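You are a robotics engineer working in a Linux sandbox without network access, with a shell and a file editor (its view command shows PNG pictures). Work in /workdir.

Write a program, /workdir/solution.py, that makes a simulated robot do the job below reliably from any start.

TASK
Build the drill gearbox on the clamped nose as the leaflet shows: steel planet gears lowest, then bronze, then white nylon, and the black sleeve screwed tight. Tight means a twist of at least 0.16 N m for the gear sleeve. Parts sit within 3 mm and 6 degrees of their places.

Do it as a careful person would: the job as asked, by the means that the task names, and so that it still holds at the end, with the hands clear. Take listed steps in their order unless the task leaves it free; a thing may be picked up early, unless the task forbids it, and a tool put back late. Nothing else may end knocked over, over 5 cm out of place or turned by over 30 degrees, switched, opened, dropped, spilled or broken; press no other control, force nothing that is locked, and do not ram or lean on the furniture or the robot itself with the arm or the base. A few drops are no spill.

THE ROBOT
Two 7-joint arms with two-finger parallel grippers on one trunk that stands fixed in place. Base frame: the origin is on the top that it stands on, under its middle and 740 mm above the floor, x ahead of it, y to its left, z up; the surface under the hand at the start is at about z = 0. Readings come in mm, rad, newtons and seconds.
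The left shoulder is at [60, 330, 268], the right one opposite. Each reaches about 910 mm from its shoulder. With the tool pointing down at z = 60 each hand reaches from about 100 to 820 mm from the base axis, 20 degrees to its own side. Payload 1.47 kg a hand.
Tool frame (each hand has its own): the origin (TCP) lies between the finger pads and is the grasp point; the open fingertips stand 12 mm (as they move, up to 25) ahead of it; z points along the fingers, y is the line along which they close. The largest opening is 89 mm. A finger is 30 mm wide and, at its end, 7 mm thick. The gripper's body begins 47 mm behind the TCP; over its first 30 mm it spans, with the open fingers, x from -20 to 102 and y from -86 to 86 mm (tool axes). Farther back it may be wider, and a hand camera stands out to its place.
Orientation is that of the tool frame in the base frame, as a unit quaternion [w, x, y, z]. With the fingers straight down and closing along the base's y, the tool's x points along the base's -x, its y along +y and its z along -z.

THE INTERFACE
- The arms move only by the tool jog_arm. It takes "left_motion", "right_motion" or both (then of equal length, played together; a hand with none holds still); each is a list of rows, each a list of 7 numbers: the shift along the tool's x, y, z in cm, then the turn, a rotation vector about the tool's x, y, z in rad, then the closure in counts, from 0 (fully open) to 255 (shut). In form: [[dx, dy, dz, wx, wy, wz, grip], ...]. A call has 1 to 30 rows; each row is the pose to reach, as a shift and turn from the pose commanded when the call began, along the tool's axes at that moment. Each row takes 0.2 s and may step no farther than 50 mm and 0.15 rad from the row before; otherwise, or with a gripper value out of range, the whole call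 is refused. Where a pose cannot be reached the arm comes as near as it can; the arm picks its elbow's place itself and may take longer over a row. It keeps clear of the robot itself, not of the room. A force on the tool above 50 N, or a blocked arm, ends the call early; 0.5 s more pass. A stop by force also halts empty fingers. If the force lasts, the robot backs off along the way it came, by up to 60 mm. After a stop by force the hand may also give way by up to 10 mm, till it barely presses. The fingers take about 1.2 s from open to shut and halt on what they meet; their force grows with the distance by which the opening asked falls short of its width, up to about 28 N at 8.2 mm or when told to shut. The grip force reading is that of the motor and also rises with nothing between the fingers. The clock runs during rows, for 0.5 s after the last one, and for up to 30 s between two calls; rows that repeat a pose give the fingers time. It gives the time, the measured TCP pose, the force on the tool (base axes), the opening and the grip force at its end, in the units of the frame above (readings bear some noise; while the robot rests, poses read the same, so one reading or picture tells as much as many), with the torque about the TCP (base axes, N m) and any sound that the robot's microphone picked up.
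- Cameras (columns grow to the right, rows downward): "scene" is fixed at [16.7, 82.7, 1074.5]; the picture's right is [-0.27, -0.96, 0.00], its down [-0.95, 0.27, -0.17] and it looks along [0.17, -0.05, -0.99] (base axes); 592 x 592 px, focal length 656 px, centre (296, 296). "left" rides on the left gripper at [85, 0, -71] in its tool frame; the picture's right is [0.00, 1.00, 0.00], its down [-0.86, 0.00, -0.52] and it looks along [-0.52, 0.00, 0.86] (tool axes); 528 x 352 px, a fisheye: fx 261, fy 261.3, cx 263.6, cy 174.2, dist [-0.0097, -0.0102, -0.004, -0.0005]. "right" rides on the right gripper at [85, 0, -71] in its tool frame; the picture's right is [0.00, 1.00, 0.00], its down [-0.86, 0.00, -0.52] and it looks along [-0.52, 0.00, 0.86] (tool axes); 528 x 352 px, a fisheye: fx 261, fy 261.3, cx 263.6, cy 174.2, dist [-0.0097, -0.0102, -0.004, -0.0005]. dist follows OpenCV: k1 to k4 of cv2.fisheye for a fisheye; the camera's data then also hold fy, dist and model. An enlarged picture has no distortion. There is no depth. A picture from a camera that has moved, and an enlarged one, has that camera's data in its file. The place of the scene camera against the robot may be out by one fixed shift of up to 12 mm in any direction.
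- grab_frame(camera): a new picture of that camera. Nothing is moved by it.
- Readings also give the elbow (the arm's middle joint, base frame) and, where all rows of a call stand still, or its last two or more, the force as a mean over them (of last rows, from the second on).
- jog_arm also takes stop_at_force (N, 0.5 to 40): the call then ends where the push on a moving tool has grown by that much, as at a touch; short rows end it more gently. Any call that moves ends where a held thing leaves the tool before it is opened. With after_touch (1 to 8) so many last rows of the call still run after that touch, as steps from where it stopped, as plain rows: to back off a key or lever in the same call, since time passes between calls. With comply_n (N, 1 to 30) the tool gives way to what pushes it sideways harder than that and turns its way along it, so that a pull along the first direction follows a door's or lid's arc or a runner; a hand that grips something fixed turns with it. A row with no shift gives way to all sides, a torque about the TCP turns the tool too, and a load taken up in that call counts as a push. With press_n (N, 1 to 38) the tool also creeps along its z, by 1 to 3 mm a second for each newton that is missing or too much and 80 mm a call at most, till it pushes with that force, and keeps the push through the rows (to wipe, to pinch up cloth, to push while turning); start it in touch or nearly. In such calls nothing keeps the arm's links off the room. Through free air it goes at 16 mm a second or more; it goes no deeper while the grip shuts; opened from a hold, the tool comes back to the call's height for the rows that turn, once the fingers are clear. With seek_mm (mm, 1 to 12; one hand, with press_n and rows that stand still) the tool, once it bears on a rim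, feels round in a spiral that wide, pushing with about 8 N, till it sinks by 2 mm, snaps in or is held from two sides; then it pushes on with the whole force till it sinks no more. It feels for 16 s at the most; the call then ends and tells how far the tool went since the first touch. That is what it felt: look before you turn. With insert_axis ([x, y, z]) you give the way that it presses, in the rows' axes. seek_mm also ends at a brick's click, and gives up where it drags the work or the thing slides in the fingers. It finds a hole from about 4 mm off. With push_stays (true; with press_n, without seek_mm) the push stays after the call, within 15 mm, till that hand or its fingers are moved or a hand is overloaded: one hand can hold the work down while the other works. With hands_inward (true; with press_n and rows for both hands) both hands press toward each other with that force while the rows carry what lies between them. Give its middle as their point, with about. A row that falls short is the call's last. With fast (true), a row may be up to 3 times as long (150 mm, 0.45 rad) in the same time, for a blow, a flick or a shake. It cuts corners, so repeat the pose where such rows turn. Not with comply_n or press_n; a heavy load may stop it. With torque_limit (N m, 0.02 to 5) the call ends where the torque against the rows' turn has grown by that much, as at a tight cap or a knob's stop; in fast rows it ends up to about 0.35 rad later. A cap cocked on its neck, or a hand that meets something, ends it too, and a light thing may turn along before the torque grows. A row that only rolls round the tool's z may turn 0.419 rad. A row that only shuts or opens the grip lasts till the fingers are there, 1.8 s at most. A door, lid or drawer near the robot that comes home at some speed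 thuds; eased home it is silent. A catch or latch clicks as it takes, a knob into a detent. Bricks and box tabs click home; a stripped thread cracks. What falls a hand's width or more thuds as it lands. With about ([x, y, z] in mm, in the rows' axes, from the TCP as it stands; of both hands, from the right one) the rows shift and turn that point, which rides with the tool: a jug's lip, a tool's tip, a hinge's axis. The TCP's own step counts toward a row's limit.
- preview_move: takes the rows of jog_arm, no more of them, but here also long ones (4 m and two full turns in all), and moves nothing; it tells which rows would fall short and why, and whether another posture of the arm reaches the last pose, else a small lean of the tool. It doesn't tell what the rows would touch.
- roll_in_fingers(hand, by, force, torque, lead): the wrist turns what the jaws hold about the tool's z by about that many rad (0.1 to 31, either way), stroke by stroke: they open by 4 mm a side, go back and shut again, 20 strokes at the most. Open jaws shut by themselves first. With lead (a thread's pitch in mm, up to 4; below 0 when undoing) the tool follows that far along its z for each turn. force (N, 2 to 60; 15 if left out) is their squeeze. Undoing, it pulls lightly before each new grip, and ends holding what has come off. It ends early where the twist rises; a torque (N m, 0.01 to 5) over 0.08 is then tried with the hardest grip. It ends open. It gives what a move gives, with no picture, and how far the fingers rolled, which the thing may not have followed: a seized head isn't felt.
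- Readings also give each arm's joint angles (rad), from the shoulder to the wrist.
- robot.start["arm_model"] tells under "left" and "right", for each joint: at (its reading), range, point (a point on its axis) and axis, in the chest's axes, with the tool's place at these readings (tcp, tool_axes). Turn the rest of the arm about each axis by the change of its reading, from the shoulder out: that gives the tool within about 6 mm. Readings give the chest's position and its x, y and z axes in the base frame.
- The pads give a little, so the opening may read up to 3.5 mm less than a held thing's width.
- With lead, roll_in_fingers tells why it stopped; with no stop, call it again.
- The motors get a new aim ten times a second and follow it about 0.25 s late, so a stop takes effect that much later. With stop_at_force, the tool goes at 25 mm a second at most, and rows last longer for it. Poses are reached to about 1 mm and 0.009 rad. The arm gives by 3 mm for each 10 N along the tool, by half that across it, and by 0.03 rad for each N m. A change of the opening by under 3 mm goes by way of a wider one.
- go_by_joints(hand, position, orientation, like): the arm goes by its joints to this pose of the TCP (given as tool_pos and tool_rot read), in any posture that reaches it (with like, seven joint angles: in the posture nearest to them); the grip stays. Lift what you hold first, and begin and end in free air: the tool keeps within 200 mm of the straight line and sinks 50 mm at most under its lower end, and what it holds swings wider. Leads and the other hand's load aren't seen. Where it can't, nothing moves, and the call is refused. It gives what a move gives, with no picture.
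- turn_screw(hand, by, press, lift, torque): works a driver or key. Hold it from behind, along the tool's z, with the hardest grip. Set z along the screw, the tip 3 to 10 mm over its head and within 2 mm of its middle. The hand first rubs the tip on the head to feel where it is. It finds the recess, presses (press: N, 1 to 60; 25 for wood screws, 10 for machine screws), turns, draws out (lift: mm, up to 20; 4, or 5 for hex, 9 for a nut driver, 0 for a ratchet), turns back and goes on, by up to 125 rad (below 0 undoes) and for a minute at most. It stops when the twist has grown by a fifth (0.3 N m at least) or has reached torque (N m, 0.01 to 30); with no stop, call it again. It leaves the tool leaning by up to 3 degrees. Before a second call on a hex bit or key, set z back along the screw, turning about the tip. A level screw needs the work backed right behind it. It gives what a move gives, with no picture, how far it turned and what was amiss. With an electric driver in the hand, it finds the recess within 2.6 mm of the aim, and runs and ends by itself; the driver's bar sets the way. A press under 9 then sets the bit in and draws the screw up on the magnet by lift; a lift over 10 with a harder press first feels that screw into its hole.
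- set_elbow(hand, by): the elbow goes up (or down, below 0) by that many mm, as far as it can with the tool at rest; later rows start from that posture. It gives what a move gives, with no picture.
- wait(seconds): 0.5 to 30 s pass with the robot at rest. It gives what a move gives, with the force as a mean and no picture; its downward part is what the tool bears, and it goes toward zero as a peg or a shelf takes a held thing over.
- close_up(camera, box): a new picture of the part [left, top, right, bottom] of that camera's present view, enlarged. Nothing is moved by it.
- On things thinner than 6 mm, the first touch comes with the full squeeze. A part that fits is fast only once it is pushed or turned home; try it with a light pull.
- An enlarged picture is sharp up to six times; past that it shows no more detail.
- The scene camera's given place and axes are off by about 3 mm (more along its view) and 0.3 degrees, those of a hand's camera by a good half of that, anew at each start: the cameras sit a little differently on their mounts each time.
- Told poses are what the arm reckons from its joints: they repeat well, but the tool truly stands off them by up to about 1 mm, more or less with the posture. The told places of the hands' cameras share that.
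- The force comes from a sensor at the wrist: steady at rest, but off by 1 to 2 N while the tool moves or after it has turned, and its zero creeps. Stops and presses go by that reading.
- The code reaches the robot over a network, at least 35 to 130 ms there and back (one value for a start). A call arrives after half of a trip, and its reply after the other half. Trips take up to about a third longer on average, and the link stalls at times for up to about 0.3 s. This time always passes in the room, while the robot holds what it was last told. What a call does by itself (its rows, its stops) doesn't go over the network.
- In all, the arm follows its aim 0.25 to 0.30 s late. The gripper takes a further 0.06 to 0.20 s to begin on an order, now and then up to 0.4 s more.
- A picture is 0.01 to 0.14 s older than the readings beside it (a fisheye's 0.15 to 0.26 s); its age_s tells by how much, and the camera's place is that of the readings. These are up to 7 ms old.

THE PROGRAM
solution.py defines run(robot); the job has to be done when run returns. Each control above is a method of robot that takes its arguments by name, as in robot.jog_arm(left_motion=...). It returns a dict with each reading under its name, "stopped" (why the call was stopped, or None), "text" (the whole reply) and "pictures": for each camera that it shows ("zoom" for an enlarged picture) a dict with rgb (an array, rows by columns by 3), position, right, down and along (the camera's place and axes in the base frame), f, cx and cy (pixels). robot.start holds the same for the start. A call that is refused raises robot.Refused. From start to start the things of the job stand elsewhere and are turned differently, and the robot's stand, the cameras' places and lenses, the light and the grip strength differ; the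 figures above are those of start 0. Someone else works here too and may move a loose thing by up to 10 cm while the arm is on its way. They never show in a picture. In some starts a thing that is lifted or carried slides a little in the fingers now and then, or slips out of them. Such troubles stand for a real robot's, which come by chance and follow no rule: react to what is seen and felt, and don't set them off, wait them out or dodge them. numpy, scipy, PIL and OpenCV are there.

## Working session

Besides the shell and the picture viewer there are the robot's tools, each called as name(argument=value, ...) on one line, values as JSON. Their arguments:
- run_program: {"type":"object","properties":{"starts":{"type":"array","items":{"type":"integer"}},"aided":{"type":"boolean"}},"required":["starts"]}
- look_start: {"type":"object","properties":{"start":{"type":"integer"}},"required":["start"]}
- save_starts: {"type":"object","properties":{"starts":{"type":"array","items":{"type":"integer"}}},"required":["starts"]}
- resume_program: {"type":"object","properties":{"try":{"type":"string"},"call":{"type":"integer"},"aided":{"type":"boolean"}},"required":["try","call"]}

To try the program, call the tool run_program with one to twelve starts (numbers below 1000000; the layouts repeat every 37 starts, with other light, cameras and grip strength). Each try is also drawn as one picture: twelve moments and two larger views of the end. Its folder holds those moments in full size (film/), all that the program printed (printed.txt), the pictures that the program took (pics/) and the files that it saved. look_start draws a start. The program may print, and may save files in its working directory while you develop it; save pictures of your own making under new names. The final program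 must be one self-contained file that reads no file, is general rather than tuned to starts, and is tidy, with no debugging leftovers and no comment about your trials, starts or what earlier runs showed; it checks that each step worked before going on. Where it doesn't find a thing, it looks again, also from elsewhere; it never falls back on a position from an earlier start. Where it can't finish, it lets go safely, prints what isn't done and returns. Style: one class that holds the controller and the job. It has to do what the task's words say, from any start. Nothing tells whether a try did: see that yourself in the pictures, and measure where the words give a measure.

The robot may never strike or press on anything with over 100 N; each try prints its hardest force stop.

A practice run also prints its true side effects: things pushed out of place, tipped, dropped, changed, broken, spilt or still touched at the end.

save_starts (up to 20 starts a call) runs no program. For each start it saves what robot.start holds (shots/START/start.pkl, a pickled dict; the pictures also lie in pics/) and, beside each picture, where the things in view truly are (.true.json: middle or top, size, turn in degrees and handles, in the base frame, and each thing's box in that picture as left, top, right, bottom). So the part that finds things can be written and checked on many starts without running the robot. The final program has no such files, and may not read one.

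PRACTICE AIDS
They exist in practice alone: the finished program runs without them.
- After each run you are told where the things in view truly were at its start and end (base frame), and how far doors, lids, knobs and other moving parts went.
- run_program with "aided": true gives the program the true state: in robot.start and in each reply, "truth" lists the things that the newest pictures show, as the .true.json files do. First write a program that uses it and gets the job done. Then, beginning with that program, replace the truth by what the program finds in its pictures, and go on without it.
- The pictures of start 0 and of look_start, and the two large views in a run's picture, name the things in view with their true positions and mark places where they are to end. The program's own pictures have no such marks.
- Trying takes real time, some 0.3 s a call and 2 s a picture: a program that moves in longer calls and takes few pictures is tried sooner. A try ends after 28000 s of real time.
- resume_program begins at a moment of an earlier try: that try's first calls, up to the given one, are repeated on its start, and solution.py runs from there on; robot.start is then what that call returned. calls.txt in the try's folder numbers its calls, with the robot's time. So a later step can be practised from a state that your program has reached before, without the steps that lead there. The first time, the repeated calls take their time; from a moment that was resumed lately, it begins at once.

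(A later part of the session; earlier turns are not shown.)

```bash
cd /workdir && cat src/8_survey.py
```

```text
    # ------------------------------------------------------------ surveying the bench

    def sweep(self, wanted, closely, bearing=None):
        """Pictures of the wanted cells of the bench: wide ones from above, or close and slanting ones."""
        radius, slant, least = (95, 0.5, 6) if closely else (190, 0, 40)
        wanted, views = wanted.copy(), []
        for spot in cover(wanted, 0.76 * radius, least):
            if (wanted & (length(BENCH - spot) < 0.76 * radius)).sum() >= least:
                view = self.look(spot + Z * 6, radius, 400 + 60 * slant, slant, bearing=bearing)
                if view:
                    views.append(view)
                    near = wanted & (length(BENCH - spot) < 0.8 * radius)
                    wanted[near] = ~self.shows(view, BENCH[near] + Z * 6, self.things)
        return views

    def open_bench(self):
        """The cells of the bench on which a part may lie."""
        cells = (np.abs(BENCH[..., 0] - 220) < 290) & (np.abs(BENCH[..., 1]) < 576)
        cells[cells] = self.room("left", BENCH[cells] + Z * 5, self.things) > -6
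        return cells

    def chart(self, views):
        """Maps of the bench from views: where it was seen, its colour against the mat's, and where it has sharp edges."""
        cells = BENCH + Z * 6
        offset, colour = np.full(cells.shape[:2], np.inf), np.zeros(cells.shape, np.float32)
        busy = np.zeros(cells.shape[:2], bool)
        for view in views:
            seen = self.shows(view, cells, [thing for thing in self.things if thing.kind != "block"])
            pixels = project(view, cells[seen])
            scale = scale_at(view, cells[seen].mean(0))
            rgb = pick_pixels(cv2.GaussianBlur(view.rgb, (0, 0), 1.5 * scale), pixels)
            mat = rgb[rgb.argmax(1) == 1, 1]
            busy[seen] |= busy_at(view, cells[seen])
            nearer = length(cells[seen] - view.eye) < offset[seen]
            colour[seen] = np.where(nearer[:, None], rgb / (np.median(mat) if len(mat) else 110), colour[seen])
            offset[seen] = np.minimum(offset[seen], length(cells[seen] - view.eye))
        return offset < np.inf, colour, busy

    def add(self, kind, pose):
        thing = SimpleNamespace(kind=kind, shape=SHAPES[kind], pose=pose, base=None, failures=[], shades=[], moves=0)
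        self.things.append(thing)
        if kind in COUNTS:
            self.sides = [min(self.sides[0], pose[1, 3] - 190), max(self.sides[1], pose[1, 3] + 190)]
        return thing

    def find_furniture(self, views):
        """Finds the mat, the leaflets and the tray by their colours. Returns the pose of the wooden block's middle."""
        seen, colour, _ = self.chart(views)
        red, green, blue = np.moveaxis(colour, -1, 0)
        self.mat = pad(hull_of_largest(pad(seen & (green > 1.04 * red) & (green > 1.04 * blue), -1)), -3)

        def votes(mask):
            return np.float32(seen * (2 * mask - 1))

        card = ndimage.binary_closing(colour.min(-1) > 1.35, iterations=4)
        for score, pose in rectangles(votes(card), (0, 32), (-212, 212), (24, 0, 24), 0.6):
            if score > 0.35:
                self.add("leaflet", pose @ spin(Y, 0.61))
        for score, pose in rectangles(votes(red > 1.5 * green), (-88, 88), (-52, 52), (12, 12, 12), np.pi / 2)[:1]:
            if score > 0.42:
                self.add("tray", pose)
                self.mat &= (BENCH[..., 1] - pose[1, 3]) * (BENCH[self.mat, 1].mean() - pose[1, 3]) > 0
        return rectangles(votes(wooden(colour) & self.mat), (-109, 109), (-69, 69), (12, 12, 12), np.pi / 2)[0][1]

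    def unexplained(self, views):
        """The cells of the mat where views show something that isn't known."""
        return ndimage.binary_opening(self.chart(views)[2], np.ones((3, 3))) & self.mat & self.open_bench()

    def patches(self, view):
        """The patches of a view that show something unknown, each as points in line with its pixels."""
        middle = along_rays(view, view.eye + np.append((np.array(view.rgb.shape[:2]) / 2 - view.centre) / view.f, 1) @ view.axes, 20)
        grid = middle + spread(1.7 * len(view.rgb) / 2 / scale_at(view, middle), 2)
        grid = grid.reshape(round(len(grid) ** 0.5), -1, 3)
        busy = busy_at(view, grid)
        busy[busy] = self.shows(view, grid[busy], self.things, 2.5)
        busy = ndimage.binary_fill_holes(pad(pad(ndimage.binary_opening(busy, np.ones((2, 2))), 11), -10))
        busy = ndimage.binary_opening(busy, np.ones((4, 4)))
        labels, count = ndimage.label(busy)
        return [grid[labels == k + 1] for k in range(count)]

    def rest(self, view, shape, pose):
        """A pose moved along the line of sight till the shape rests on the bench or on something low."""
        points, middle = apply(pose, shape.skin), apply(pose, shape.middle)
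        bottom = points[:, 2].min()
        levels = np.linspace(26.4, 0, 54)
        shifts = along_rays(view, middle, middle[2] - bottom + levels) - middle
        feet = points[points[:, 2] < bottom + 1.5].mean(0) * [1, 1, 0] + Z * bottom + shifts
        borne = levels == 0
        for other, place in self.blockers(middle):
            if other.low and other is not shape:
                borne |= distance(other, place, feet) < 0.25
        return moved(pose, shifts[borne.argmax()])

    def sightings(self, view, kinds, ways):
        """Things of these kinds that a view may show: for each the share of its edges seen, kind, pose and view."""
        found = []
        for patch, kind in product(self.patches(view), kinds):
            shape, blockers = SHAPES[kind], self.blockers(patch.mean(0))
            if len(patch) < shape.size ** 2 / 8:
                continue
            for poses in rests(kind)[:ways if kind in self.missing() else min(ways, 2)]:
                look = looks(shape, poses[0])[1]
                places = along_rays(view, patch, apply(poses[0], shape.middle)[2]) * [1, 1, 0]
                middle = places.mean(0)
                scores = np.array([scan(view, look, frame(middle) @ pose, places - middle, 1) for pose in poses])
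                for _ in range(4 if kind == "gear" else 2):
                    which, where = np.unravel_index(scores.argmax(), scores.shape)
                    if scores[which, where] < 0.42:
                        break
                    scores[:, length(places - places[where]) < shape.size] = 0
                    guess = self.rest(view, shape, frame(places[where]) @ poses[which])
                    pose, support = locate(view, shape, [guess], spread(1.5, 0.7), [3, 3, 3, 0.06, 0.06, 0.3], blockers)
                    found.append(SimpleNamespace(support=support, kind=kind, pose=pose, view=view))
        return found

    def missing(self):
        return [kind for kind, count in COUNTS.items() if sum(thing.kind == kind for thing in self.things) < count]

    def recognise(self, views, kinds, least, ways=9):
        """Adds the parts that views show with more than a least share of their edges, the surest first.
        Returns the other sightings that may be true."""
        found, doubtful = [sighting for view in views if kinds for sighting in self.sightings(view, kinds, ways)], []
        for sighting in sorted(found, key=lambda sighting: -sighting.support - SHAPES[sighting.kind].size / 150):
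            sighting.pose = self.rest(sighting.view, SHAPES[sighting.kind], sighting.pose)
            if sighting.support > 0.5 and self.is_new(sighting):
                if sighting.support > least + 0.08 * (sighting.kind not in self.missing()):
                    self.add(sighting.kind, sighting.pose)
                    LOG('FOUND', sighting.kind, P6(sighting.pose), '%.2f' % sighting.support, least, sighting.view.n)
                else:
                    doubtful.append(sighting)
        return doubtful

    def is_new(self, sighting):
        """Whether a sighting is in plain view, in a place where no known thing is, and isn't just wood."""
        shape, pose = SHAPES[sighting.kind], sighting.pose
        points = apply(pose, shape.skin)
        twin = any(other is shape and length(apply(pose - place, shape.middle)) < 11 for other, place in self.blockers(pose[:3, 3]))
        seen = self.shows(sighting.view, points, self.things, 0)
        if twin or (self.room("left", points) < -2).mean() > 0.08 or seen.mean() < 0.45:
            return False
        within = 0.85 * points[seen] + 0.15 * apply(pose, shape.middle)
        return sighting.kind == "gear" or wooden(pick_pixels(sighting.view.rgb, project(sighting.view, within))).mean() < 0.6

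    def confirm(self, sightings):
        """Looks from near by at doubtful sightings of missing parts, and adds what is there."""
        visited = []
        for sighting in sightings:
            middle = apply(sighting.pose, SHAPES[sighting.kind].middle)
            if len(visited) < 5 and sighting.kind in self.missing() and all(length(middle - at) > 20 for at in visited) and self.is_new(sighting):
                visited.append(middle)
                LOG('CONFIRM', sighting.kind, P6(sighting.pose), '%.2f' % sighting.support, sighting.view.n)
                view = self.look(middle, SHAPES[sighting.kind].size + 30, 230, 0.5)
                self.recognise([view] if view else [], self.missing(), 0.65)

    def strike_off(self, views):
        """Forgets the loose things in whose place a view shows a bare surface."""
        for view, thing in product(views, self.loose()):
            points = apply(thing.pose, thing.shape.skin)
            seen = self.shows(view, points, [other for other in self.things if other is not thing], 2)
            if seen.mean() > 0.6 and busy_at(view, points[seen]).mean() < 0.1:
                LOG('GONE', thing.kind, P6(thing.pose), view.n)
                self.forget(thing)

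    def note_shade(self, view, gear, pose):
        """Notes how yellow and how light a gear's flank is against the mat. Faces may glare; steel flanks mirror the mat."""
        pixels = view.rgb[::4, ::4].reshape(-1, 3)
        mat = pixels[pixels[:, 1] > 1.04 * pixels[:, [0, 2]].max(1)]
        outward = np.tile(on_circle(1, compass(90)), (3, 1))
        points = apply(pose, 7.2 * outward + np.outer(np.repeat([2.5, 4, 5.5], 90), Z))
        facing = outward @ pose[:3, :3].T @ unit(view.eye - pose[:3, 3])
        seen = (facing > 0.7 * facing.max()) & self.shows(view, points, [thing for thing in self.things if thing is not gear], 0.5)
        if seen.sum() > 20 and facing.max() > 0.25 and len(mat) > len(pixels) / 10:
            red, green, blue = np.median(pick_pixels(view.rgb, project(view, points[seen])), 0) / np.median(mat, 0) + 0.01
            gear.shades.append([0.35 - blue / red, np.log(red) + 3 * np.log(red / green) + 0.1, facing.max() ** 2])

    def loose(self, kind=None, metal=None):
        """The loose parts, or those of a kind; of gears, those that match a metal when all are dealt out to the steps left."""
        things = [thing for thing in self.things if thing.kind in ([kind] if kind else COUNTS) and thing.base is None]
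        if metal is None or not things:
            return things
        metals = [wanted for _, wanted in self.steps if wanted]
        shades = [np.array([[0, 0, 1e-3], *gear.shades]) for gear in things]
        yellow, light = np.transpose([np.average(shade[:, :2], 0, shade[:, 2]) for shade in shades])
        costs = {"steel": np.clip(light, -1.5, 1), "nylon": -np.clip(light, -1.5, 1), "bronze": -12 * yellow}
        gears, places = linear_sum_assignment(np.transpose([costs[wanted] for wanted in metals]))
        return [things[gear] for gear, place in zip(gears, places) if metals[place] == metal and costs[metal][gear] < 0.4]

    def find_nose(self, views):
        """Finds the nose, and the clamp round it. Tells whether it did."""
        found = [sighting for view in views for sighting in self.sightings(view, ["nose"], 1) if sighting.support > 0.6]
        if not found:
            return False
        best = max(found, key=lambda sighting: sighting.support)
        self.nose = self.add("nose", frame(self.rest(best.view, SHAPES["nose"], best.pose)[:3, 3] * [1, 1, 0]))
        turned = self.nose.pose @ spin(Z, compass(72) / 2)
        self.clamp = self.add("clamp", best_match(best.view, SHAPES["clamp"], turned, spread(2, 1), 1)[0])
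        self.clamp.pose[:3, 3] = self.nose.pose[:3, 3]
        return True

    def find_block(self, views, middle):
        """Finds the wooden block about the pose of its middle, which may be half a turn out."""
        shape, shifts = SHAPES["block"], spread(45, 3)
        poses = middle @ spin(Z, np.add.outer([0, np.pi], np.arange(-0.1, 0.11, 0.025)).ravel()) @ frame(Y * 40)
        views = [view for view in views if in_picture(view, project(view, apply(poses[0], shape.skin))).mean() > 0.3]
        scores = np.array([sum(scan(view, shape, pose, shifts, 2) for view in views) for pose in poses])
        which, where = np.unravel_index(scores.argmax(), scores.shape)
        pose, support = refine(views, shape, moved(poses[which], shifts[where]), [4, 4, 0.1, 0.001, 0.001, 0.05], (5, 3, 2.5))
        LOG('FOUND block', P6(pose), '%.2f' % support)
        self.add("block", pose)

    def examine(self, views):
        """Adds the missing parts that close views show, and notes the gears' shades."""
        self.recognise(views, self.missing(), 0.85, 1)
        self.confirm(self.recognise(views, self.missing(), 0.77))
        for view, gear in product(views, self.loose("gear")):
            if in_picture(view, project(view, gear.pose[:3, 3]), 30):
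                pose, support = locate(view, gear.shape, [gear.pose], spread(4, 1), [3, 3, 1, 0.02, 0.02, 0.3], self.blockers(gear.pose[:3, 3], [gear]))
                if support > 0.55:
                    self.note_shade(view, gear, pose)

    def survey(self):
        """Finds the furniture, the nose and the parts, and brings both arms' cameras to agree."""
        for hand in sorted(HANDS, key=lambda hand: self.way_to(hand, parking(self.arms[hand])) is None):
            self.park(hand)
        views = self.sweep(self.open_bench(), False)
        block = self.find_furniture(views)
        if not self.find_nose(views):
            views += self.sweep(self.open_bench(), False, 0)
            if not self.find_nose(views):
                raise Setback("the nose isn't to be seen")
        self.floor, self.sides = ABOVE_PARTS, [self.nose.pose[1, 3] - 330, self.nose.pose[1, 3] + 330]
        shifts = {hand: self.calibrate(hand) for hand in sorted(HANDS, key=lambda hand: hand not in self.working)}
        common = np.mean(list(shifts.values()), 0)
        self.nose.pose, self.clamp.pose = moved(self.nose.pose, common), moved(self.clamp.pose, common)
        for hand in HANDS:
            self.offset[hand] = shifts[hand] - common
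            self.commanded[hand] = moved(self.commanded[hand], -self.offset[hand])
        closer = self.sweep(self.unexplained(views), True)
        self.find_block(views + closer, block)
        self.examine(closer)
        if self.missing():
            self.look_again(views + self.sweep(self.open_bench() & self.mat & ~self.chart(views)[0], False))

    def look_again(self, views):
        """Looks closely, from a new side, at what wide views leave unexplained."""
        self.bearing += 2.4
        self.strike_off(views)
        self.examine(self.sweep(self.unexplained(views), True, self.bearing))

    def search(self, kind, metal):
        """Looks for missing parts of a kind: about the places where things last were, then all over the mat."""
        near = np.any([length(BENCH - place * [1, 1, 0]) < 135 for place in self.traces[-3:]] or [~self.mat], 0)
        for cells in (near, self.mat):
            if kind in self.missing() or not self.loose(kind, metal):
                self.look_again(self.sweep(cells & self.mat & self.open_bench(), False))
```

```bash
cd /workdir && cat src/9_job.py
```

```text
    def spots(self, thing, tilts):
        """For each arm, the freest place on the mat to set a thing down, at one of some tilts."""
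        taken = ~self.mat
        for level in (5, 30):
            taken |= self.room("left", BENCH + Z * level, [thing]) < 1
        free = np.minimum(ndimage.distance_transform_edt(~taken) * CELL, 100)
        free -= np.maximum(np.abs(BENCH[..., 1] - np.mean(self.sides)) + 150 - np.ptp(self.sides) / 2, 0)
        free -= 0.05 * length(BENCH - self.nose.pose[:3, 3]) + np.maximum(60 - length(BENCH - thing.pose[:3, 3]), 0)
        targets = []
        for arm in self.arms.values():
            merit = free - 0.3 * np.maximum(np.abs(length(BENCH - arm.points[0] * [1, 1, 0]) - 330) - 70, 0)
            targets.append(SimpleNamespace(place=BENCH.reshape(-1, 3)[merit.argmax()], tilts=sorted({*tilts, *np.negative(tilts)}),
                                           cost=(100 - merit.max()) / 100, slack=max(tilts), skip=[thing], on_pin=False,
                                           hover=30, releases=[0, 2, 4, 7], haste=0.1))
        return targets

    def put_down(self, hand, targets):
        """Sets the held thing down on the mat. Where it is left to tip over, it has to be found again."""
        thing = self.load[hand]
        way = self.placement(hand, thing.shape, thing.in_hand, targets)
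        if way is None:
            raise Setback(f"there is no place to set the {thing.kind} down")
        self.travel(hand, moved(way.tool, Z * way.target.hover))
        self.check_load(hand)
        self.move(hand, moved(way.tool, Z * (way.release or -2)), step=3, rest=1, stop_at_force=4)
        self.let_go(hand)
        thing.failures, thing.moves = [], thing.moves + 1
        if min(abs(tilt_of(thing.pose) - tilt_of(poses[0])) for poses in rests(thing.kind)) > 0.15:
            self.forget(thing)

    def set_aside(self, thing):
        """Moves a thing to a free place, nearer to upright if that can be done. Tells whether it could be gripped."""
        lying = [(tilt,) for tilt, _ in RESTS.get(thing.kind, []) if tilt_of(thing.pose) > 2 > tilt > 1][:1]
        for tilts in (TIPS_UPRIGHT.get(thing.kind, (0,)), *lying, (tilt_of(thing.pose),)):
            targets = self.spots(thing, tilts)
            grasp = self.approach(thing, targets)
            if grasp:
                self.pick(thing, grasp)
                self.put_down(grasp.hand, targets)
                return True
        return False

    def make_way(self, thing):
        """Moves a thing that can't be gripped for its seat, or else the nearest loose thing that can be moved.
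        Where none can, they are all made out anew."""
        points = apply(thing.pose, thing.shape.skin)
        gaps = [(distance(other.shape, other.pose, points).min(), other) for other in self.loose()
                if other is not thing and other.kind != "washer"]
        near = [other for gap, other in sorted(gaps, key=lambda pair: pair[0] - pair[1].shape.size) if gap < 60]
        if not any(self.set_aside(other) for other in [thing, *near]):
            if not thing.failures:
                self.bearing += 2.4
                view = self.look(apply(thing.pose, thing.shape.middle), 100, 260, 0.45, bearing=self.bearing)
                if view:
                    for other in [thing, *near]:
                        self.forget(other)
                    self.examine([view])
                raise Setback(f"the {thing.kind} can't be reached")
            thing.failures = []

    # ------------------------------------------------------------ the job

    def seat_of(self, thing, target):
        """The pose in which a part comes to rest in a seat."""
        return frame(apply(target.base.pose, target.local) + Z * THREAD * (thing.kind == "sleeve"))

    def settle(self, thing, seats, play):
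        """Notes a part as seated if it lies in one of some seats, but for some play. Tells whether it does."""
        for target in seats:
            seat, pose = self.seat_of(thing, target), thing.pose
            if length(apply(pose - seat, thing.shape.middle)) < play and tilt_of(pose) < 0.07:
                thing.pose, thing.base = moved(pose, Z * (seat - pose)[2, 3], leaning(pose, frame())), target.base
        return thing.base is not None

    def seated(self, hand, thing, target):
        """Looks whether a part that was let go sits in its seat, and notes where it is."""
        shape, seat = WASHER_HOLE if thing.kind == "washer" else thing.shape, self.seat_of(thing, target)
        points = np.vstack([apply(seat, thing.shape.skin), target.landmarks])
        middle = (points.min(0) + points.max(0)) / 2
        view = self.picture(hand, middle, length(points - middle).max() + 4)
        blockers = self.blockers(seat[:3, 3], [thing, self.clamp])
        pose, support = locate(view, shape, [seat], spread(4, 0.7), [3, 3, 0.1, 0.02, 0.02, 0.3], blockers)
        if thing.kind == "gear":
            thing.pose, thing.base = seat, target.base
            self.sight(view, target.base, [])
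        LOG('VERIFY', thing.kind, P6(pose), 'seat', P6(self.seat_of(thing, target)), 'off %.2f' % length(apply(pose - self.seat_of(thing, target), shape.middle)), '%.2f' % support)
        thing.pose, thing.base = pose, None
        if support > SEEN and self.settle(thing, [target], 1.5):
            return True
        higher = frame(np.outer(np.arange(0, shape.entry + 6, 2), Z)) @ seat
        pose, _ = best_match(view, looks(shape, seat)[1], higher, spread(3, 1), 0.7, [*blockers, (view.hand, view.tool)])
        thing.pose, support = locate(view, shape, [pose], spread(12, 1), [3, 3, 3, 0.15, 0.15, 0.3], blockers)
        LOG('NOT SEATED?', P6(thing.pose), '%.2f' % support)
        if support < SEEN:
            self.forget(thing)
        return support > SEEN and self.settle(thing, [target], 2)

    def base_for(self, kind):
        """The seated part that the next one goes onto."""
        stack = [self.nose, *(thing for thing in self.things if thing.base is not None)]
        under = {"gear": ("spindle", "carrier"), "carrier": ("spindle", "carrier"), "washer": ("ring",), "motor": ("ring",)}
        return [thing for thing in stack if thing.kind in under.get(kind, ("nose",))][-1]

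    def fit(self, kind, metal):
        """One try at seating a part. Tells whether it sits."""
        self.search(kind, metal)
        seats = self.seats(kind, self.base_for(kind))
        things = sorted(self.loose(kind, metal), key=lambda thing: tilt_of(thing.pose).round(1) + len(thing.failures) - thing.pose[2, 3] / 10)
        if not things:
            raise Setback(f"no {kind} is to be found")
        for thing in things:
            grasp = self.approach(thing, seats)
            if not among(thing, self.loose(kind, metal)):
                return False
            if self.settle(thing, seats, 2):
                return True
            if grasp:
                self.pick(thing, grasp)
                target = self.insert(grasp.hand, seats)
                self.let_go(grasp.hand)
                return self.seated(grasp.hand, thing, target)
        self.make_way(things[0])
        return False

    def recover(self):
        """Frees the hands after a setback: what is still held goes down on the mat, what fell has to be found."""
        for hand, thing in self.load.items():
            if thing and self.holds(hand, thing.shape):
                self.put_down(hand, self.spots(thing, (0, tilt_of(thing.pose))))
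            elif thing:
                self.load[hand] = None
                self.traces.append((self.traces[-1] + self.tool(hand)[:3, 3]) / 2)
                self.traces.append(self.tool(hand)[:3, 3])

    def persist(self, action, *arguments):
        """Repeats an action till it tells that it is done."""
        for _ in range(12):
            try:
                self.recover()
                if action(*arguments):
                    return
            except Setback as setback:
                print(f"Trying again: {setback}.")
                LOG('SETBACK', setback)
        raise Setback("too many tries failed")

    def tighten(self):
        """One try at screwing the sleeve down. Tells whether it is tight."""
        sleeve, motor = (next(thing for thing in self.things if thing.kind == kind) for kind in ("sleeve", "motor"))
        shape = sleeve.shape
        level = sleeve.pose[2, 3] + shape.solids[1].top + fingertip(shape.width) - 7
        tools = frame([*sleeve.pose[:2, 3], level]) @ spin(Z, compass(24)) @ spin(X, np.pi)
        choices = []
        for hand in HANDS:
            joints, reached = solve(self.arms[hand], tools)
            costs = self.effort(hand, joints) + np.abs(joints[:, 6] + 0.8) + np.abs(joints[:, 3] - 2.2)
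            choices += [(costs[k], hand, k) for k in np.flatnonzero(reached)]
        _, hand, k = min(choices)
        self.travel(hand, moved(tools[k], Z * 30), shape.width + 10)
        view = self.picture(hand, apply(sleeve.pose, shape.middle), shape.size + 6)
        pose, support = locate(view, shape, [sleeve.pose], spread(3, 0.7), [2, 2, 0.1, 0.01, 0.01, 0.3], [(motor.shape, motor.pose)])
        goal = moved(tools[k], (pose - sleeve.pose)[:3, 3] * [1, 1, 0] * (support > SEEN))
        if self.move(hand, goal, step=5, stop_at_force=8):
            self.move(hand, moved(goal, Z * 30))
            raise Setback("the fingers don't pass over the sleeve")
        rolled, tight = 0, False
        while rolled < 45 and not tight:
            reply = self.call("roll_in_fingers", hand=hand, by=24, force=15, torque=TIGHT, lead=1.5)
            LOG(reply["text"].split("chest axes")[1].split("\n")[1:])
            rolled += 24
            tight = "rose to the torque" in reply["text"]
        self.start_anew(hand)
        self.grip(hand, shape.width + 14)
        self.move(hand, moved(self.tool(hand), Z * 45), step=15, rest=3)
        view = self.picture(hand, apply(sleeve.pose, shape.middle), shape.size + 6)
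        home = moved(sleeve.pose, Z * (self.seats("sleeve", self.nose)[0].place - sleeve.pose[:3, 3])[2])
        pose, support = locate(view, shape, [home], spread(3, 0.7), [0.3, 0.3, 4, 0.01, 0.01, 0.3], [(motor.shape, motor.pose)])
        LOG('TIGHT', tight, P6(pose), '%.2f' % support)
        return tight and (support < SEEN or (pose - home)[2, 3] < 2)

    def withdraw(self, hand):
        """Parks a hand. What it still holds is first lowered till it rests, and let go."""
        if self.load[hand]:
            self.move(hand, moved(self.tool(hand), -Z * self.tool(hand)[2, 3]), step=4, stop_at_force=4)
            self.let_go(hand)
        self.park(hand)

    def build(self):
        """Does the job, or as much of it as can be done, and leaves the hands empty and clear."""
        try:
            self.survey()
            while self.steps:
                self.persist(self.fit, *self.steps[0])
                self.steps.pop(0)
            self.persist(self.tighten)
            print("The gearbox is built and its sleeve is tight.")
        except Setback as setback:
            left = [" ".join(filter(None, step[::-1])) for step in self.steps] + ["tightening the sleeve"]
            print(f"Not done ({setback}): {', '.join(left)}.")
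        for action in (self.recover, *(partial(self.withdraw, hand) for hand in HANDS)):
            try:
                action()
            except Setback as setback:
                print(f"The hands aren't clear: {setback}.")


def run(robot):
    GearboxBuilder(robot).build()
```

```bash
cd /workdir && cat src/1_geometry.py src/2_shapes.py src/3_arm.py
```

```text
"""Builds the drill gearbox on the clamped nose.

The hand cameras survey the bench, and every part is found by matching the edges of its shape.
Each part is then gripped, measured in the fingers, lowered onto its place under a force guard
and checked there. Lengths are in mm, angles in rad; a pose is a 4 x 4 matrix in the base frame.
"""
import re
from functools import lru_cache, partial
from itertools import product
from types import SimpleNamespace

import cv2
import numpy as np
from scipy import ndimage
from scipy.linalg import block_diag
from scipy.optimize import linear_sum_assignment
from scipy.sparse.csgraph import dijkstra
from scipy.spatial.distance import cdist
from scipy.spatial.transform import Rotation

X, Y, Z = np.eye(3)
HANDS = ("left", "right")
Setback = RuntimeError


# ---------------------------------------------------------------- poses

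def frame(position=(0, 0, 0), turn=(0, 0, 0)):
    """The pose (or poses) with this position and this rotation vector."""
    position, turn = np.broadcast_arrays(np.asarray(position, float), np.asarray(turn, float))
    pose = np.zeros(position.shape[:-1] + (4, 4))
    rotation = Rotation.from_rotvec(turn.reshape(-1, 3).copy()).as_matrix()
    pose[..., :3, :3] = rotation.reshape(pose[..., :3, :3].shape)
    pose[..., :3, 3] = position
    pose[..., 3, 3] = 1
    return pose


def spin(axis, angle):
    """The pose (or poses) turned by an angle about an axis through the origin."""
    return frame(turn=np.multiply.outer(angle, axis))


def inverse(pose):
    return np.linalg.inv(pose)


def apply(pose, points):
    """Points given in the frame of one pose, in the base frame."""
    return points @ pose[:3, :3].T + pose[:3, 3]


def turn_of(pose):
    """The rotation vector of a pose (or poses)."""
    return Rotation.from_matrix(pose[..., :3, :3]).as_rotvec()


def moved(pose, shift, turn=(0, 0, 0), about=None):
    """A pose shifted along the base axes and turned about a point, by default its own origin."""
    about = pose[:3, 3] if about is None else about
    return frame(about + shift, turn) @ frame(-about) @ pose


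def length(vectors):
    return np.linalg.norm(vectors, axis=-1)


def unit(vectors):
    return vectors / np.maximum(length(vectors), 1e-9)[..., None]


def wrap(angle):
    return (angle + np.pi) % (2 * np.pi) - np.pi


def tilt_of(pose):
    """The angle between a pose's z axis and the vertical."""
    return np.arccos(np.clip(pose[..., 2, 2], -1, 1))


def leaning(pose, other):
    """The shortest turn that takes one pose's z axis to another's."""
    hinge = np.cross(pose[:3, 2], other[:3, 2])
    return unit(hinge) * np.arctan2(length(hinge), pose[:3, 2] @ other[:3, 2])


def alike(pose, other, shift, turn):
    """Whether two poses differ by less than a shift and a turn."""
    change = inverse(pose) @ other
    return length(change[:3, 3]) < shift and length(turn_of(change)) < turn


def lowest(poses, points):
    """The height of the lowest of some points that ride on a pose (or on each of some poses)."""
    return (poses[..., 2, :3] @ points.T).min(-1) + poses[..., 2, 3]


def among(thing, things):
    return any(thing is other for other in things)


def compass(count):
    """Evenly spaced angles round the circle."""
    return np.arange(count) * 2 * np.pi / count


def on_circle(radius, angle):
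    return np.stack([radius * np.cos(angle), radius * np.sin(angle), 0 * angle], -1)


def between(start, end, step=40, swing=0.13):
    """Poses on the straight way from one pose to another, without the first."""
    shift, turn = end[:3, 3] - start[:3, 3], turn_of(end @ inverse(start))
    count = int(max(length(shift) / step, length(turn) / swing)) + 1
    return [moved(start, shift * k / count, turn * k / count) for k in range(1, count + 1)]


# ---------------------------------------------------------------- shapes

def tube(radius, bottom, top, hole=0.0, at=(0, 0), edges="tbs", teeth=0):
    """An upright cylinder. Its edges that show: t(op), b(ottom), s(ides), r(ibs), and T and B of its hole."""
    wall = rim = on_circle(radius, compass(48))
    if teeth:
        angle = (compass(teeth)[:, None] + 2 * np.pi / teeth * np.array([-0.372, -0.155, 0.155, 0.372])).ravel()
        wall, rim = on_circle(radius - 0.8, angle), on_circle(radius - np.tile([1.6, 0, 0, 1.6], teeth), angle)
    rims = [rim, on_circle(hole, compass(48))] if hole else [rim]
    return SimpleNamespace(row=[*at[:2], (bottom + top) / 2, radius, radius, (top - bottom) / 2, radius, hole or -1e3],
                           wall=wall + [*at[:2], 0], rims=[rim + [*at[:2], 0] for rim in rims], bottom=bottom, top=top, edges=edges)


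def brick(xs, ys, zs, edges="tbs"):
    """A box between these limits."""
    limits = np.sort([xs, ys, zs], axis=1)
    rim = np.array([[xs[i], ys[j], 0.0] for i, j in ((0, 0), (1, 0), (1, 1), (0, 1))])
    return SimpleNamespace(row=[*limits.mean(1), *np.ptp(limits, axis=1) / 2, 1e3, -1e3],
                           wall=rim, rims=[rim], bottom=limits[2, 0], top=limits[2, 1], edges=edges)


def trace(rim, spacing):
    """Evenly spaced points along a closed polygon, and its direction at each."""
    sides = np.roll(rim, -1, 0) - rim
    ends = np.cumsum(length(sides))
    count = max(6, int(ends[-1] / spacing))
    along = (np.arange(count) + 0.5) * ends[-1] / count
    side = np.searchsorted(ends, along)
    direction = unit(sides)[side]
    return rim[side] + sides[side] - direction * (ends[side] - along)[:, None], direction


def skin(solids, spacing):
    """Points on the walls of solids."""
    points = []
    for solid in solids:
        rim = trace(solid.wall, spacing)[0]
        rim = np.vstack([rim, solid.wall]) if len(solid.wall) == 4 else rim
        levels = np.linspace(solid.bottom, solid.top, int((solid.top - solid.bottom) / spacing) + 2)
        points += [rim + Z * level for level in levels]
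    return np.vstack(points)


def make_shape(solids, folds=0, rough=None, low=False, **facts):
    """A shape that looks the same so many times in a turn (0: it is round); rough is its look from afar.
    Parts may stand on one that is low."""
    points = skin(solids, 6)
    middle = Z * (points[:, 2].min() + points[:, 2].max()) / 2
    return SimpleNamespace(solids=solids, rows=np.array([solid.row for solid in solids]), skin=points,
                           folds=folds, rough=rough, low=low, traced={}, middle=middle, size=length(points - middle).max(), **facts)


def distance(shape, pose, points):
    """How far points are from a shape at least; below 0 inside it."""
    rows = shape.rows
    local = apply(inverse(pose), points)[..., None, :] - rows[:, :3]
    beyond = np.abs(local) - rows[:, 3:6]
    box = length(np.maximum(beyond, 0)) + np.minimum(beyond.max(-1), 0)
    radial = length(local[..., :2])
    return np.maximum(box, np.maximum(radial - rows[:, 6], rows[:, 7] - radial)).min(-1)


def hidden(shape, pose, points, eye, slack):
    """Which points the shape, shrunk by slack, hides from an eye; the eye's own housing doesn't count."""
    rows, into = shape.rows, inverse(pose)
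    start = apply(into, points)
    ray = (apply(into, eye) - start)[:, None] + 1e-9
    start = start[:, None] - rows[:, :3]
    half = np.maximum(rows[:, 3:6] - slack, 0.01) * np.sign(ray)
    enter = np.maximum(((-half - start) / ray).max(-1), 0)
    leave = np.minimum(((half - start) / ray).min(-1), 1 - 40 / length(ray))
    start, ray = start[..., :2], ray[..., :2]
    nearest = np.clip(-(start * ray).sum(-1) / (ray * ray).sum(-1), enter, leave)
    closest, first, last = (length(start + ray * t[..., None]) for t in (nearest, enter, leave))
    walled = (closest < rows[:, 6] - slack) & (np.maximum(first, last) > rows[:, 7] + slack)
    return ((enter < leave) & walled).any(-1)


def plate(bottom, top):
    """A planet carrier's plate with its three pins."""
    solids = [tube(19.17, bottom, top - 0.65), tube(18.25, top - 0.65, top, edges="")]
    for place in PINS:
        solids += [tube(2.5, top, top + 7.5, at=place, edges="ts"), tube(1.2, top + 7.5, top + 8.95, at=place, edges="t")]
    return solids


def plate_top(shape):
    """The level on which the gears of a spindle or a carrier lie."""
    return shape.solids[2].top


def part(solids, width, hold, bite, entry, enough, dip=0.0, **facts):
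    """A part, upright on its underside. The fingers close on it to width, at the level hold, with their
    tips bite beyond that, and dip more unless they touch down first. It meets its mate entry above
    its seat, and may be let go enough above it."""
    return make_shape(solids, width=width, hold=hold, bite=bite, entry=entry, enough=enough, dip=dip, **facts)


PINS = on_circle(13.27, compass(3))
SHAPES = {
    "gear": part([tube(7.96, 0, 9, hole=2.7, teeth=18, edges="tT")], 14, 6.8, 3.6, 8.6, 5.5, folds=18, low=True,
                 rough=make_shape([tube(7.2, 0, 9, hole=2.7, edges="tbsTB")])),
    "carrier": part([tube(6, 0, 9.6, edges="b"), *plate(9.6, 12.9)], 38, 11.3, 4, 9, 5.5, folds=3,
                    rough=make_shape([tube(6, 0, 9.6, edges="b"), tube(19, 9.6, 12.6)])),
    "spindle": part([tube(6, 0, 40, edges="bs"), *plate(40, 44.4)], 38, 42, 6, 40, 32, folds=3,
                    rough=make_shape([tube(6, 0, 40, edges="bs"), tube(19, 40, 44.1)])),
    "ring": part([tube(24.65, 0, 41.2, hole=20.5, edges="bsB"), tube(24.6, 41.2, 43, hole=22.95, edges="tT")], 49, 33, 10, 40, 3),
    "washer": part([tube(22, 0, 1.2, hole=8, edges="tT")], 44, 0.6, -2, 2, 7.5, dip=5.4),
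    "motor": part([tube(6, 0, 10, edges=""), tube(24.6, 10, 13, edges="bs"), tube(23.5, 13, 14, edges="t"),
                   tube(18.75, 14, 28, edges="bs"), tube(19, 28, 56.2), tube(18.75, 56.2, 69.8, edges="ts"),
                   tube(16.65, 69.8, 71.6, edges="t"), tube(6.6, 71.6, 74.3, edges="t"),
                   tube(14, 71.6, 76, hole=12, edges="")], 38, 50, 11, 10, 2),
    "sleeve": part([tube(28.8, 0, 55, hole=25, edges="bsB"), tube(28.5, 55, 57.8, hole=19.4, edges="tT")], 57.5, 54, 4, 118, 12),
    "nose": make_shape([tube(23.9, 59.8, 62, hole=8.28, edges="tT"), tube(24.9, 51.4, 59.8, hole=6.17, edges="T"),
                        tube(28.35, 46, 51.4), tube(24.2, 13, 36, edges="s"), tube(17, 0, 46, edges="")]),
    "clamp": make_shape([brick((-34, 34), (-34, 34), (0, 12.5)), brick((-12, 12), (-58, 58), (0, 3.5), edges="t"),
                         *(tube(4.8, 3.5, 7, at=(0, y), edges="t") for y in (-46, 46)), tube(24, 12.5, 36, edges=""),
                         brick((-30, -24), (-6, 6), (20, 33), edges=""), tube(25, 36, 62, edges="")], folds=2, low=True),
    "block": make_shape([brick((-109, 109), (-109, 29), (0, 12)), tube(13, 12, 25.3, edges=""),
                         tube(6, 25.3, 29.5, edges=""), tube(13, 12, 55, hole=7, at=(-80, 0), edges="tsT"),
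                         tube(13, 12, 24, hole=7, at=(-80, -80), edges="tT"), tube(13, 12, 24, hole=7, at=(0, -80), edges="tT"),
                         tube(16, 12, 24.5, hole=7.3, at=(80, -40), edges="tT")], folds=1, low=True),
    "tray": make_shape([brick((-90, 90), (-55, 55), (0, 28))]),
    "leaflet": make_shape([brick((-3, 200), (-216, 216), (0, 330))]),
}
WASHER_HOLE = make_shape([tube(22, 0, 1.2, hole=8, edges="T")], entry=2)
GEAR_ON_EDGE = make_shape([tube(7.96, 0, 9, hole=2.7, teeth=18, edges="tbrTB")], folds=18, rough=make_shape(
    [tube(7.4, 0, 9, hole=2.7, edges="tbs"), *(tube(0.2, 1, 8, at=at, edges="s") for at in on_circle(7.5, compass(12)))]))
CARRIER_ON_PINS = make_shape([tube(4.4, 0, 0.6, edges="b"), tube(6.6, 0.6, 9, teeth=15, edges="b"), tube(19.17, 9.6, 12.25)],
                             folds=15, rough=make_shape([tube(5.8, 0, 9.6, edges="b"), tube(19, 9.6, 12.6)]))
TRUNK = make_shape([tube(53, 0, 45, edges=""), brick((-36, 36), (-36, 36), (45, 90)), brick((-110, 73), (-27, 27), (82, 108)),
                    tube(38, 82, 112, at=(-75, 0))])
FAR_SIDE = 650
POLE = np.linspace([-5, 0, 100], [-135, 0, 700], 30)
ARM_FOOT = make_shape([tube(68, 0, 130), tube(78, 130, 330), brick((-100, -40), (-30, 30), (0, 60))])


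def fingertip(width):
    """How far the fingertips stand ahead of the TCP at an opening."""
    return np.interp(width, [13, 25, 38, 44, 57, 68.8, 88.8], [25.4, 25.2, 24.3, 23.7, 21.7, 19, 12.3])


def closure(width):
    """The gripper's order for an opening."""
    return float(np.interp(width, [-0.8, 8.1, 18.9, 36.6, 54, 72.2, 88.8], [255, 230, 200, 150, 100, 50, 0]))


@lru_cache(maxsize=None)
def gripper(width):
    """The hand with its camera in the tool frame, at an opening in whole mm."""
    tip, pad = fingertip(width), width / 2
    knuckle = np.interp(width, [16, 38, 57, 89], [59, 68, 76, 86])
    fingers, body = [], []
    for side in (-1, 1):
        fingers += [brick((-15, 15), (side * pad, side * (pad + thick)), (tip - back - 12, tip - back))
                    for back, thick in ((0, 8.5), (12, 11), (24, 14))]
        body += [brick((-14, 14), (side * pad, side * (pad + 20)), (-50, tip - 36)),
                 brick((-8, 8), (side * pad, side * (pad + 18 + knuckle) / 2), (-60, tip - 48)),
                 brick((-8, 8), (side * 45, side * knuckle), (-80, tip - 58))]
    body += [brick((-24, 24), (-52, 52), (-80, -47)), brick((-32, 32), (-52, 52), (-120, -80)),
             brick((-38, 38), (-50, 50), (-160, -120)), tube(42, -250, -160),
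             brick((-56, -32), (-22, 22), (-120, -77)), brick((72, 103), (-15, 15), (-101, -62)),
             brick((36, 80), (-7, 7), (-126, -88))]
    shape = make_shape(fingers + body)
    shape.skin = np.vstack([skin(fingers, 4), skin(body, 12)])
    shape.corners = skin(fingers + body, 100)
    shape.coarse = np.vstack([skin(fingers, 13), skin(body, 30)])
    return shape


# ---------------------------------------------------------------- arm kinematics

ELBOW_UP = np.array([0, 0, 0, 2.2, 0, 0.8, 0])
ROWS_A_RAD = np.array([12, 12, 5, 11, 7, 9, 8])
JOINTS_FROM = np.array([-2.6, -1.7, -3, 0.6, -2.2, 0.25, -2.8])
JOINTS_TO = np.array([2.6, 1.9, 3, 3.1, 2.2, 2.7, 2.8])


def arm_model(start, hand):
    """An arm's joints in the base frame."""
    told = start["arm_model"][hand]
    chest = frame(start["chest position"], turn_of(np.transpose(start["chest axes"])))
    tool = frame(told["tcp"], turn_of(np.transpose(told["tool_axes"])))
    return SimpleNamespace(at=np.array(told["at"]), limits=np.array(told["range"]), tool=chest @ tool,
                           points=apply(chest, np.array(told["point"])),
                           axes=unit(np.array(told["axis"]) @ chest[:3, :3].T))


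def forward(arm, joints):
    """For rows of joint angles: the tool's poses, and the joints' places and axes."""
    pose, places, axes = np.tile(np.eye(4), (len(joints), 1, 1)), [], []
    for point, axis, angle in zip(arm.points, arm.axes, (joints - arm.at).T):
        places.append(pose[:, :3, :3] @ point + pose[:, :3, 3])
        axes.append(pose[:, :3, :3] @ axis)
        pose = pose @ frame(point, np.outer(angle, axis)) @ frame(-point)
    return pose @ arm.tool, np.stack(places, 1), np.stack(axes, 1)


def solve(arm, poses, seed=None):
    """Elbow-up joint angles for tool poses, and whether each lies well inside the joints' limits."""
    poses = np.reshape(poses, (-1, 4, 4))
    joints = np.zeros((len(poses), 7)) + (ELBOW_UP if seed is None else seed)
    if seed is None:
        wrist = poses[:, :3, 3] - 240 * poses[:, :3, 2] - arm.points[0]
        joints[:, 0] = arm.axes[0, 2] * np.arctan2(wrist[:, 1], wrist[:, 0])
        rest = inverse(forward(arm, joints)[0]) @ poses
        joints[:, 6] = np.arctan2(rest[:, 1, 0] - rest[:, 0, 1], rest[:, 0, 0] + rest[:, 1, 1])
    for _ in range(14):
        tool, places, axes = forward(arm, joints)
        error = np.hstack([(poses - tool)[:, :3, 3] / 300, turn_of(poses @ inverse(tool))])
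        if np.abs(error).max() < 1e-4:
            break
        slopes = np.concatenate([np.cross(axes, tool[:, None, :3, 3] - places) / 300, axes], -1)
        slopes[:, 2] = 0
        step = slopes @ np.linalg.solve(slopes.transpose(0, 2, 1) @ slopes + 1e-3 * np.eye(6), error[..., None])
        joints += step[..., 0] / np.maximum(1, np.abs(step).max(1) / 0.4)
    if seed is None:
        joints[:, 6] = wrap(joints[:, 6])
    inside = (joints > np.maximum(arm.limits[:, 0], JOINTS_FROM)) & (joints < np.minimum(arm.limits[:, 1], JOINTS_TO))
    return joints, (length(error) < 3e-3) & inside.all(1)


def limbs(arm, joints):
    """For rows of joint angles: the middles of balls that fill the arm from shoulder to wrist."""
    tool, places, axes = forward(arm, joints)
    shoulder = places[:, [1]] + axes[:, [1]] * np.array([[-40], [40]])
    chain = np.concatenate([shoulder, places[:, [1, 2, 3, 4, 6]], (tool[:, :3, 3] - 200 * tool[:, :3, 2])[:, None]], 1)
    share = np.linspace(0, 1, 6)[:, None]
    return (chain[:, :-1, None] + np.diff(chain, axis=1)[:, :, None] * share).reshape(len(joints), -1, 3)


def glide(corners, step):
    """Rows of joint angles along straight lines through corners, about so many rows of a move apart."""
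    return np.vstack([np.linspace(a, b, int(length((b - a) * ROWS_A_RAD) / step) + 2) for a, b in zip(corners, corners[1:])])


def stations(arm, ends, postures):
    """Joint angles through which a way between two poses may lead: round about both, and high up."""
    found = []
    for pose, posture in zip(ends, postures):
        ways = unit(np.vstack([Z, -pose[:3, 2], Z - pose[:3, 2], on_circle(1, compass(8)) + 0.1 * Z, on_circle(1, compass(8)) + 1.2 * Z]))
        shifts = np.vstack([ways * 45, ways * 110, ways[:3] * 180, ways[:3] * 260])
        joints, reached = solve(arm, frame(shifts) @ pose, posture)
        found.append(joints[reached])
    first, last = postures
    for share, (reach, height) in product((0, 0.5, 1), ((260, 60), (400, 60), (330, 180))):
        swing = (first + (last - first) * share)[0] * arm.axes[0, 2]
        aloft = solve(arm, frame(arm.points[0] + on_circle(reach, swing) + Z * height) @ spin(X, np.pi))[0][0]
        found.append([[*aloft[:6], roll] for roll in np.linspace(first[6], last[6], 3)])
    return np.vstack(found)


def shortest_way(nodes, free):
    """The corners of the shortest way from the first of some rows of joint angles to the second, or None."""
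    nodes = np.vstack([nodes[:2], nodes[2:][free(nodes[2:])]])
    costs = cdist(nodes * ROWS_A_RAD, nodes * ROWS_A_RAD) + 1
    for end in (0, 1):
        heading = unit((nodes - nodes[end]) * ROWS_A_RAD) / ROWS_A_RAD
        blocked = ~free(nodes[end] + heading * 0.5) | ~free(nodes[end] + heading * np.minimum(costs[:, [end]] - 1, 2))
        costs[end, blocked] = costs[blocked, end] = np.inf
    passed = set()
    for _ in range(400):
        before = dijkstra(costs, indices=1, return_predecessors=True)[1]
        if before[0] < 0:
            break
        way = [0]
        while way[-1] != 1:
            way.append(before[way[-1]])
        for edge in zip(way, way[1:]):
            if edge not in passed and not all(free(glide(nodes[list(edge)], step)).all() for step in (2.5, 0.4)):
                costs[edge] = costs[edge[::-1]] = np.inf
                break
            passed.add(edge)
        else:
            return nodes[way]
    return None


def parking(arm):
    """The tool's pose while an arm waits, out on its own side."""
    shoulder = arm.points[0]
    return frame(shoulder + Z * 60) @ spin(Z, np.sign(shoulder[1]) * 0.95) @ frame(X * 390) @ spin(X, np.pi)


def other_than(hand):
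    return HANDS[hand == "left"]
```

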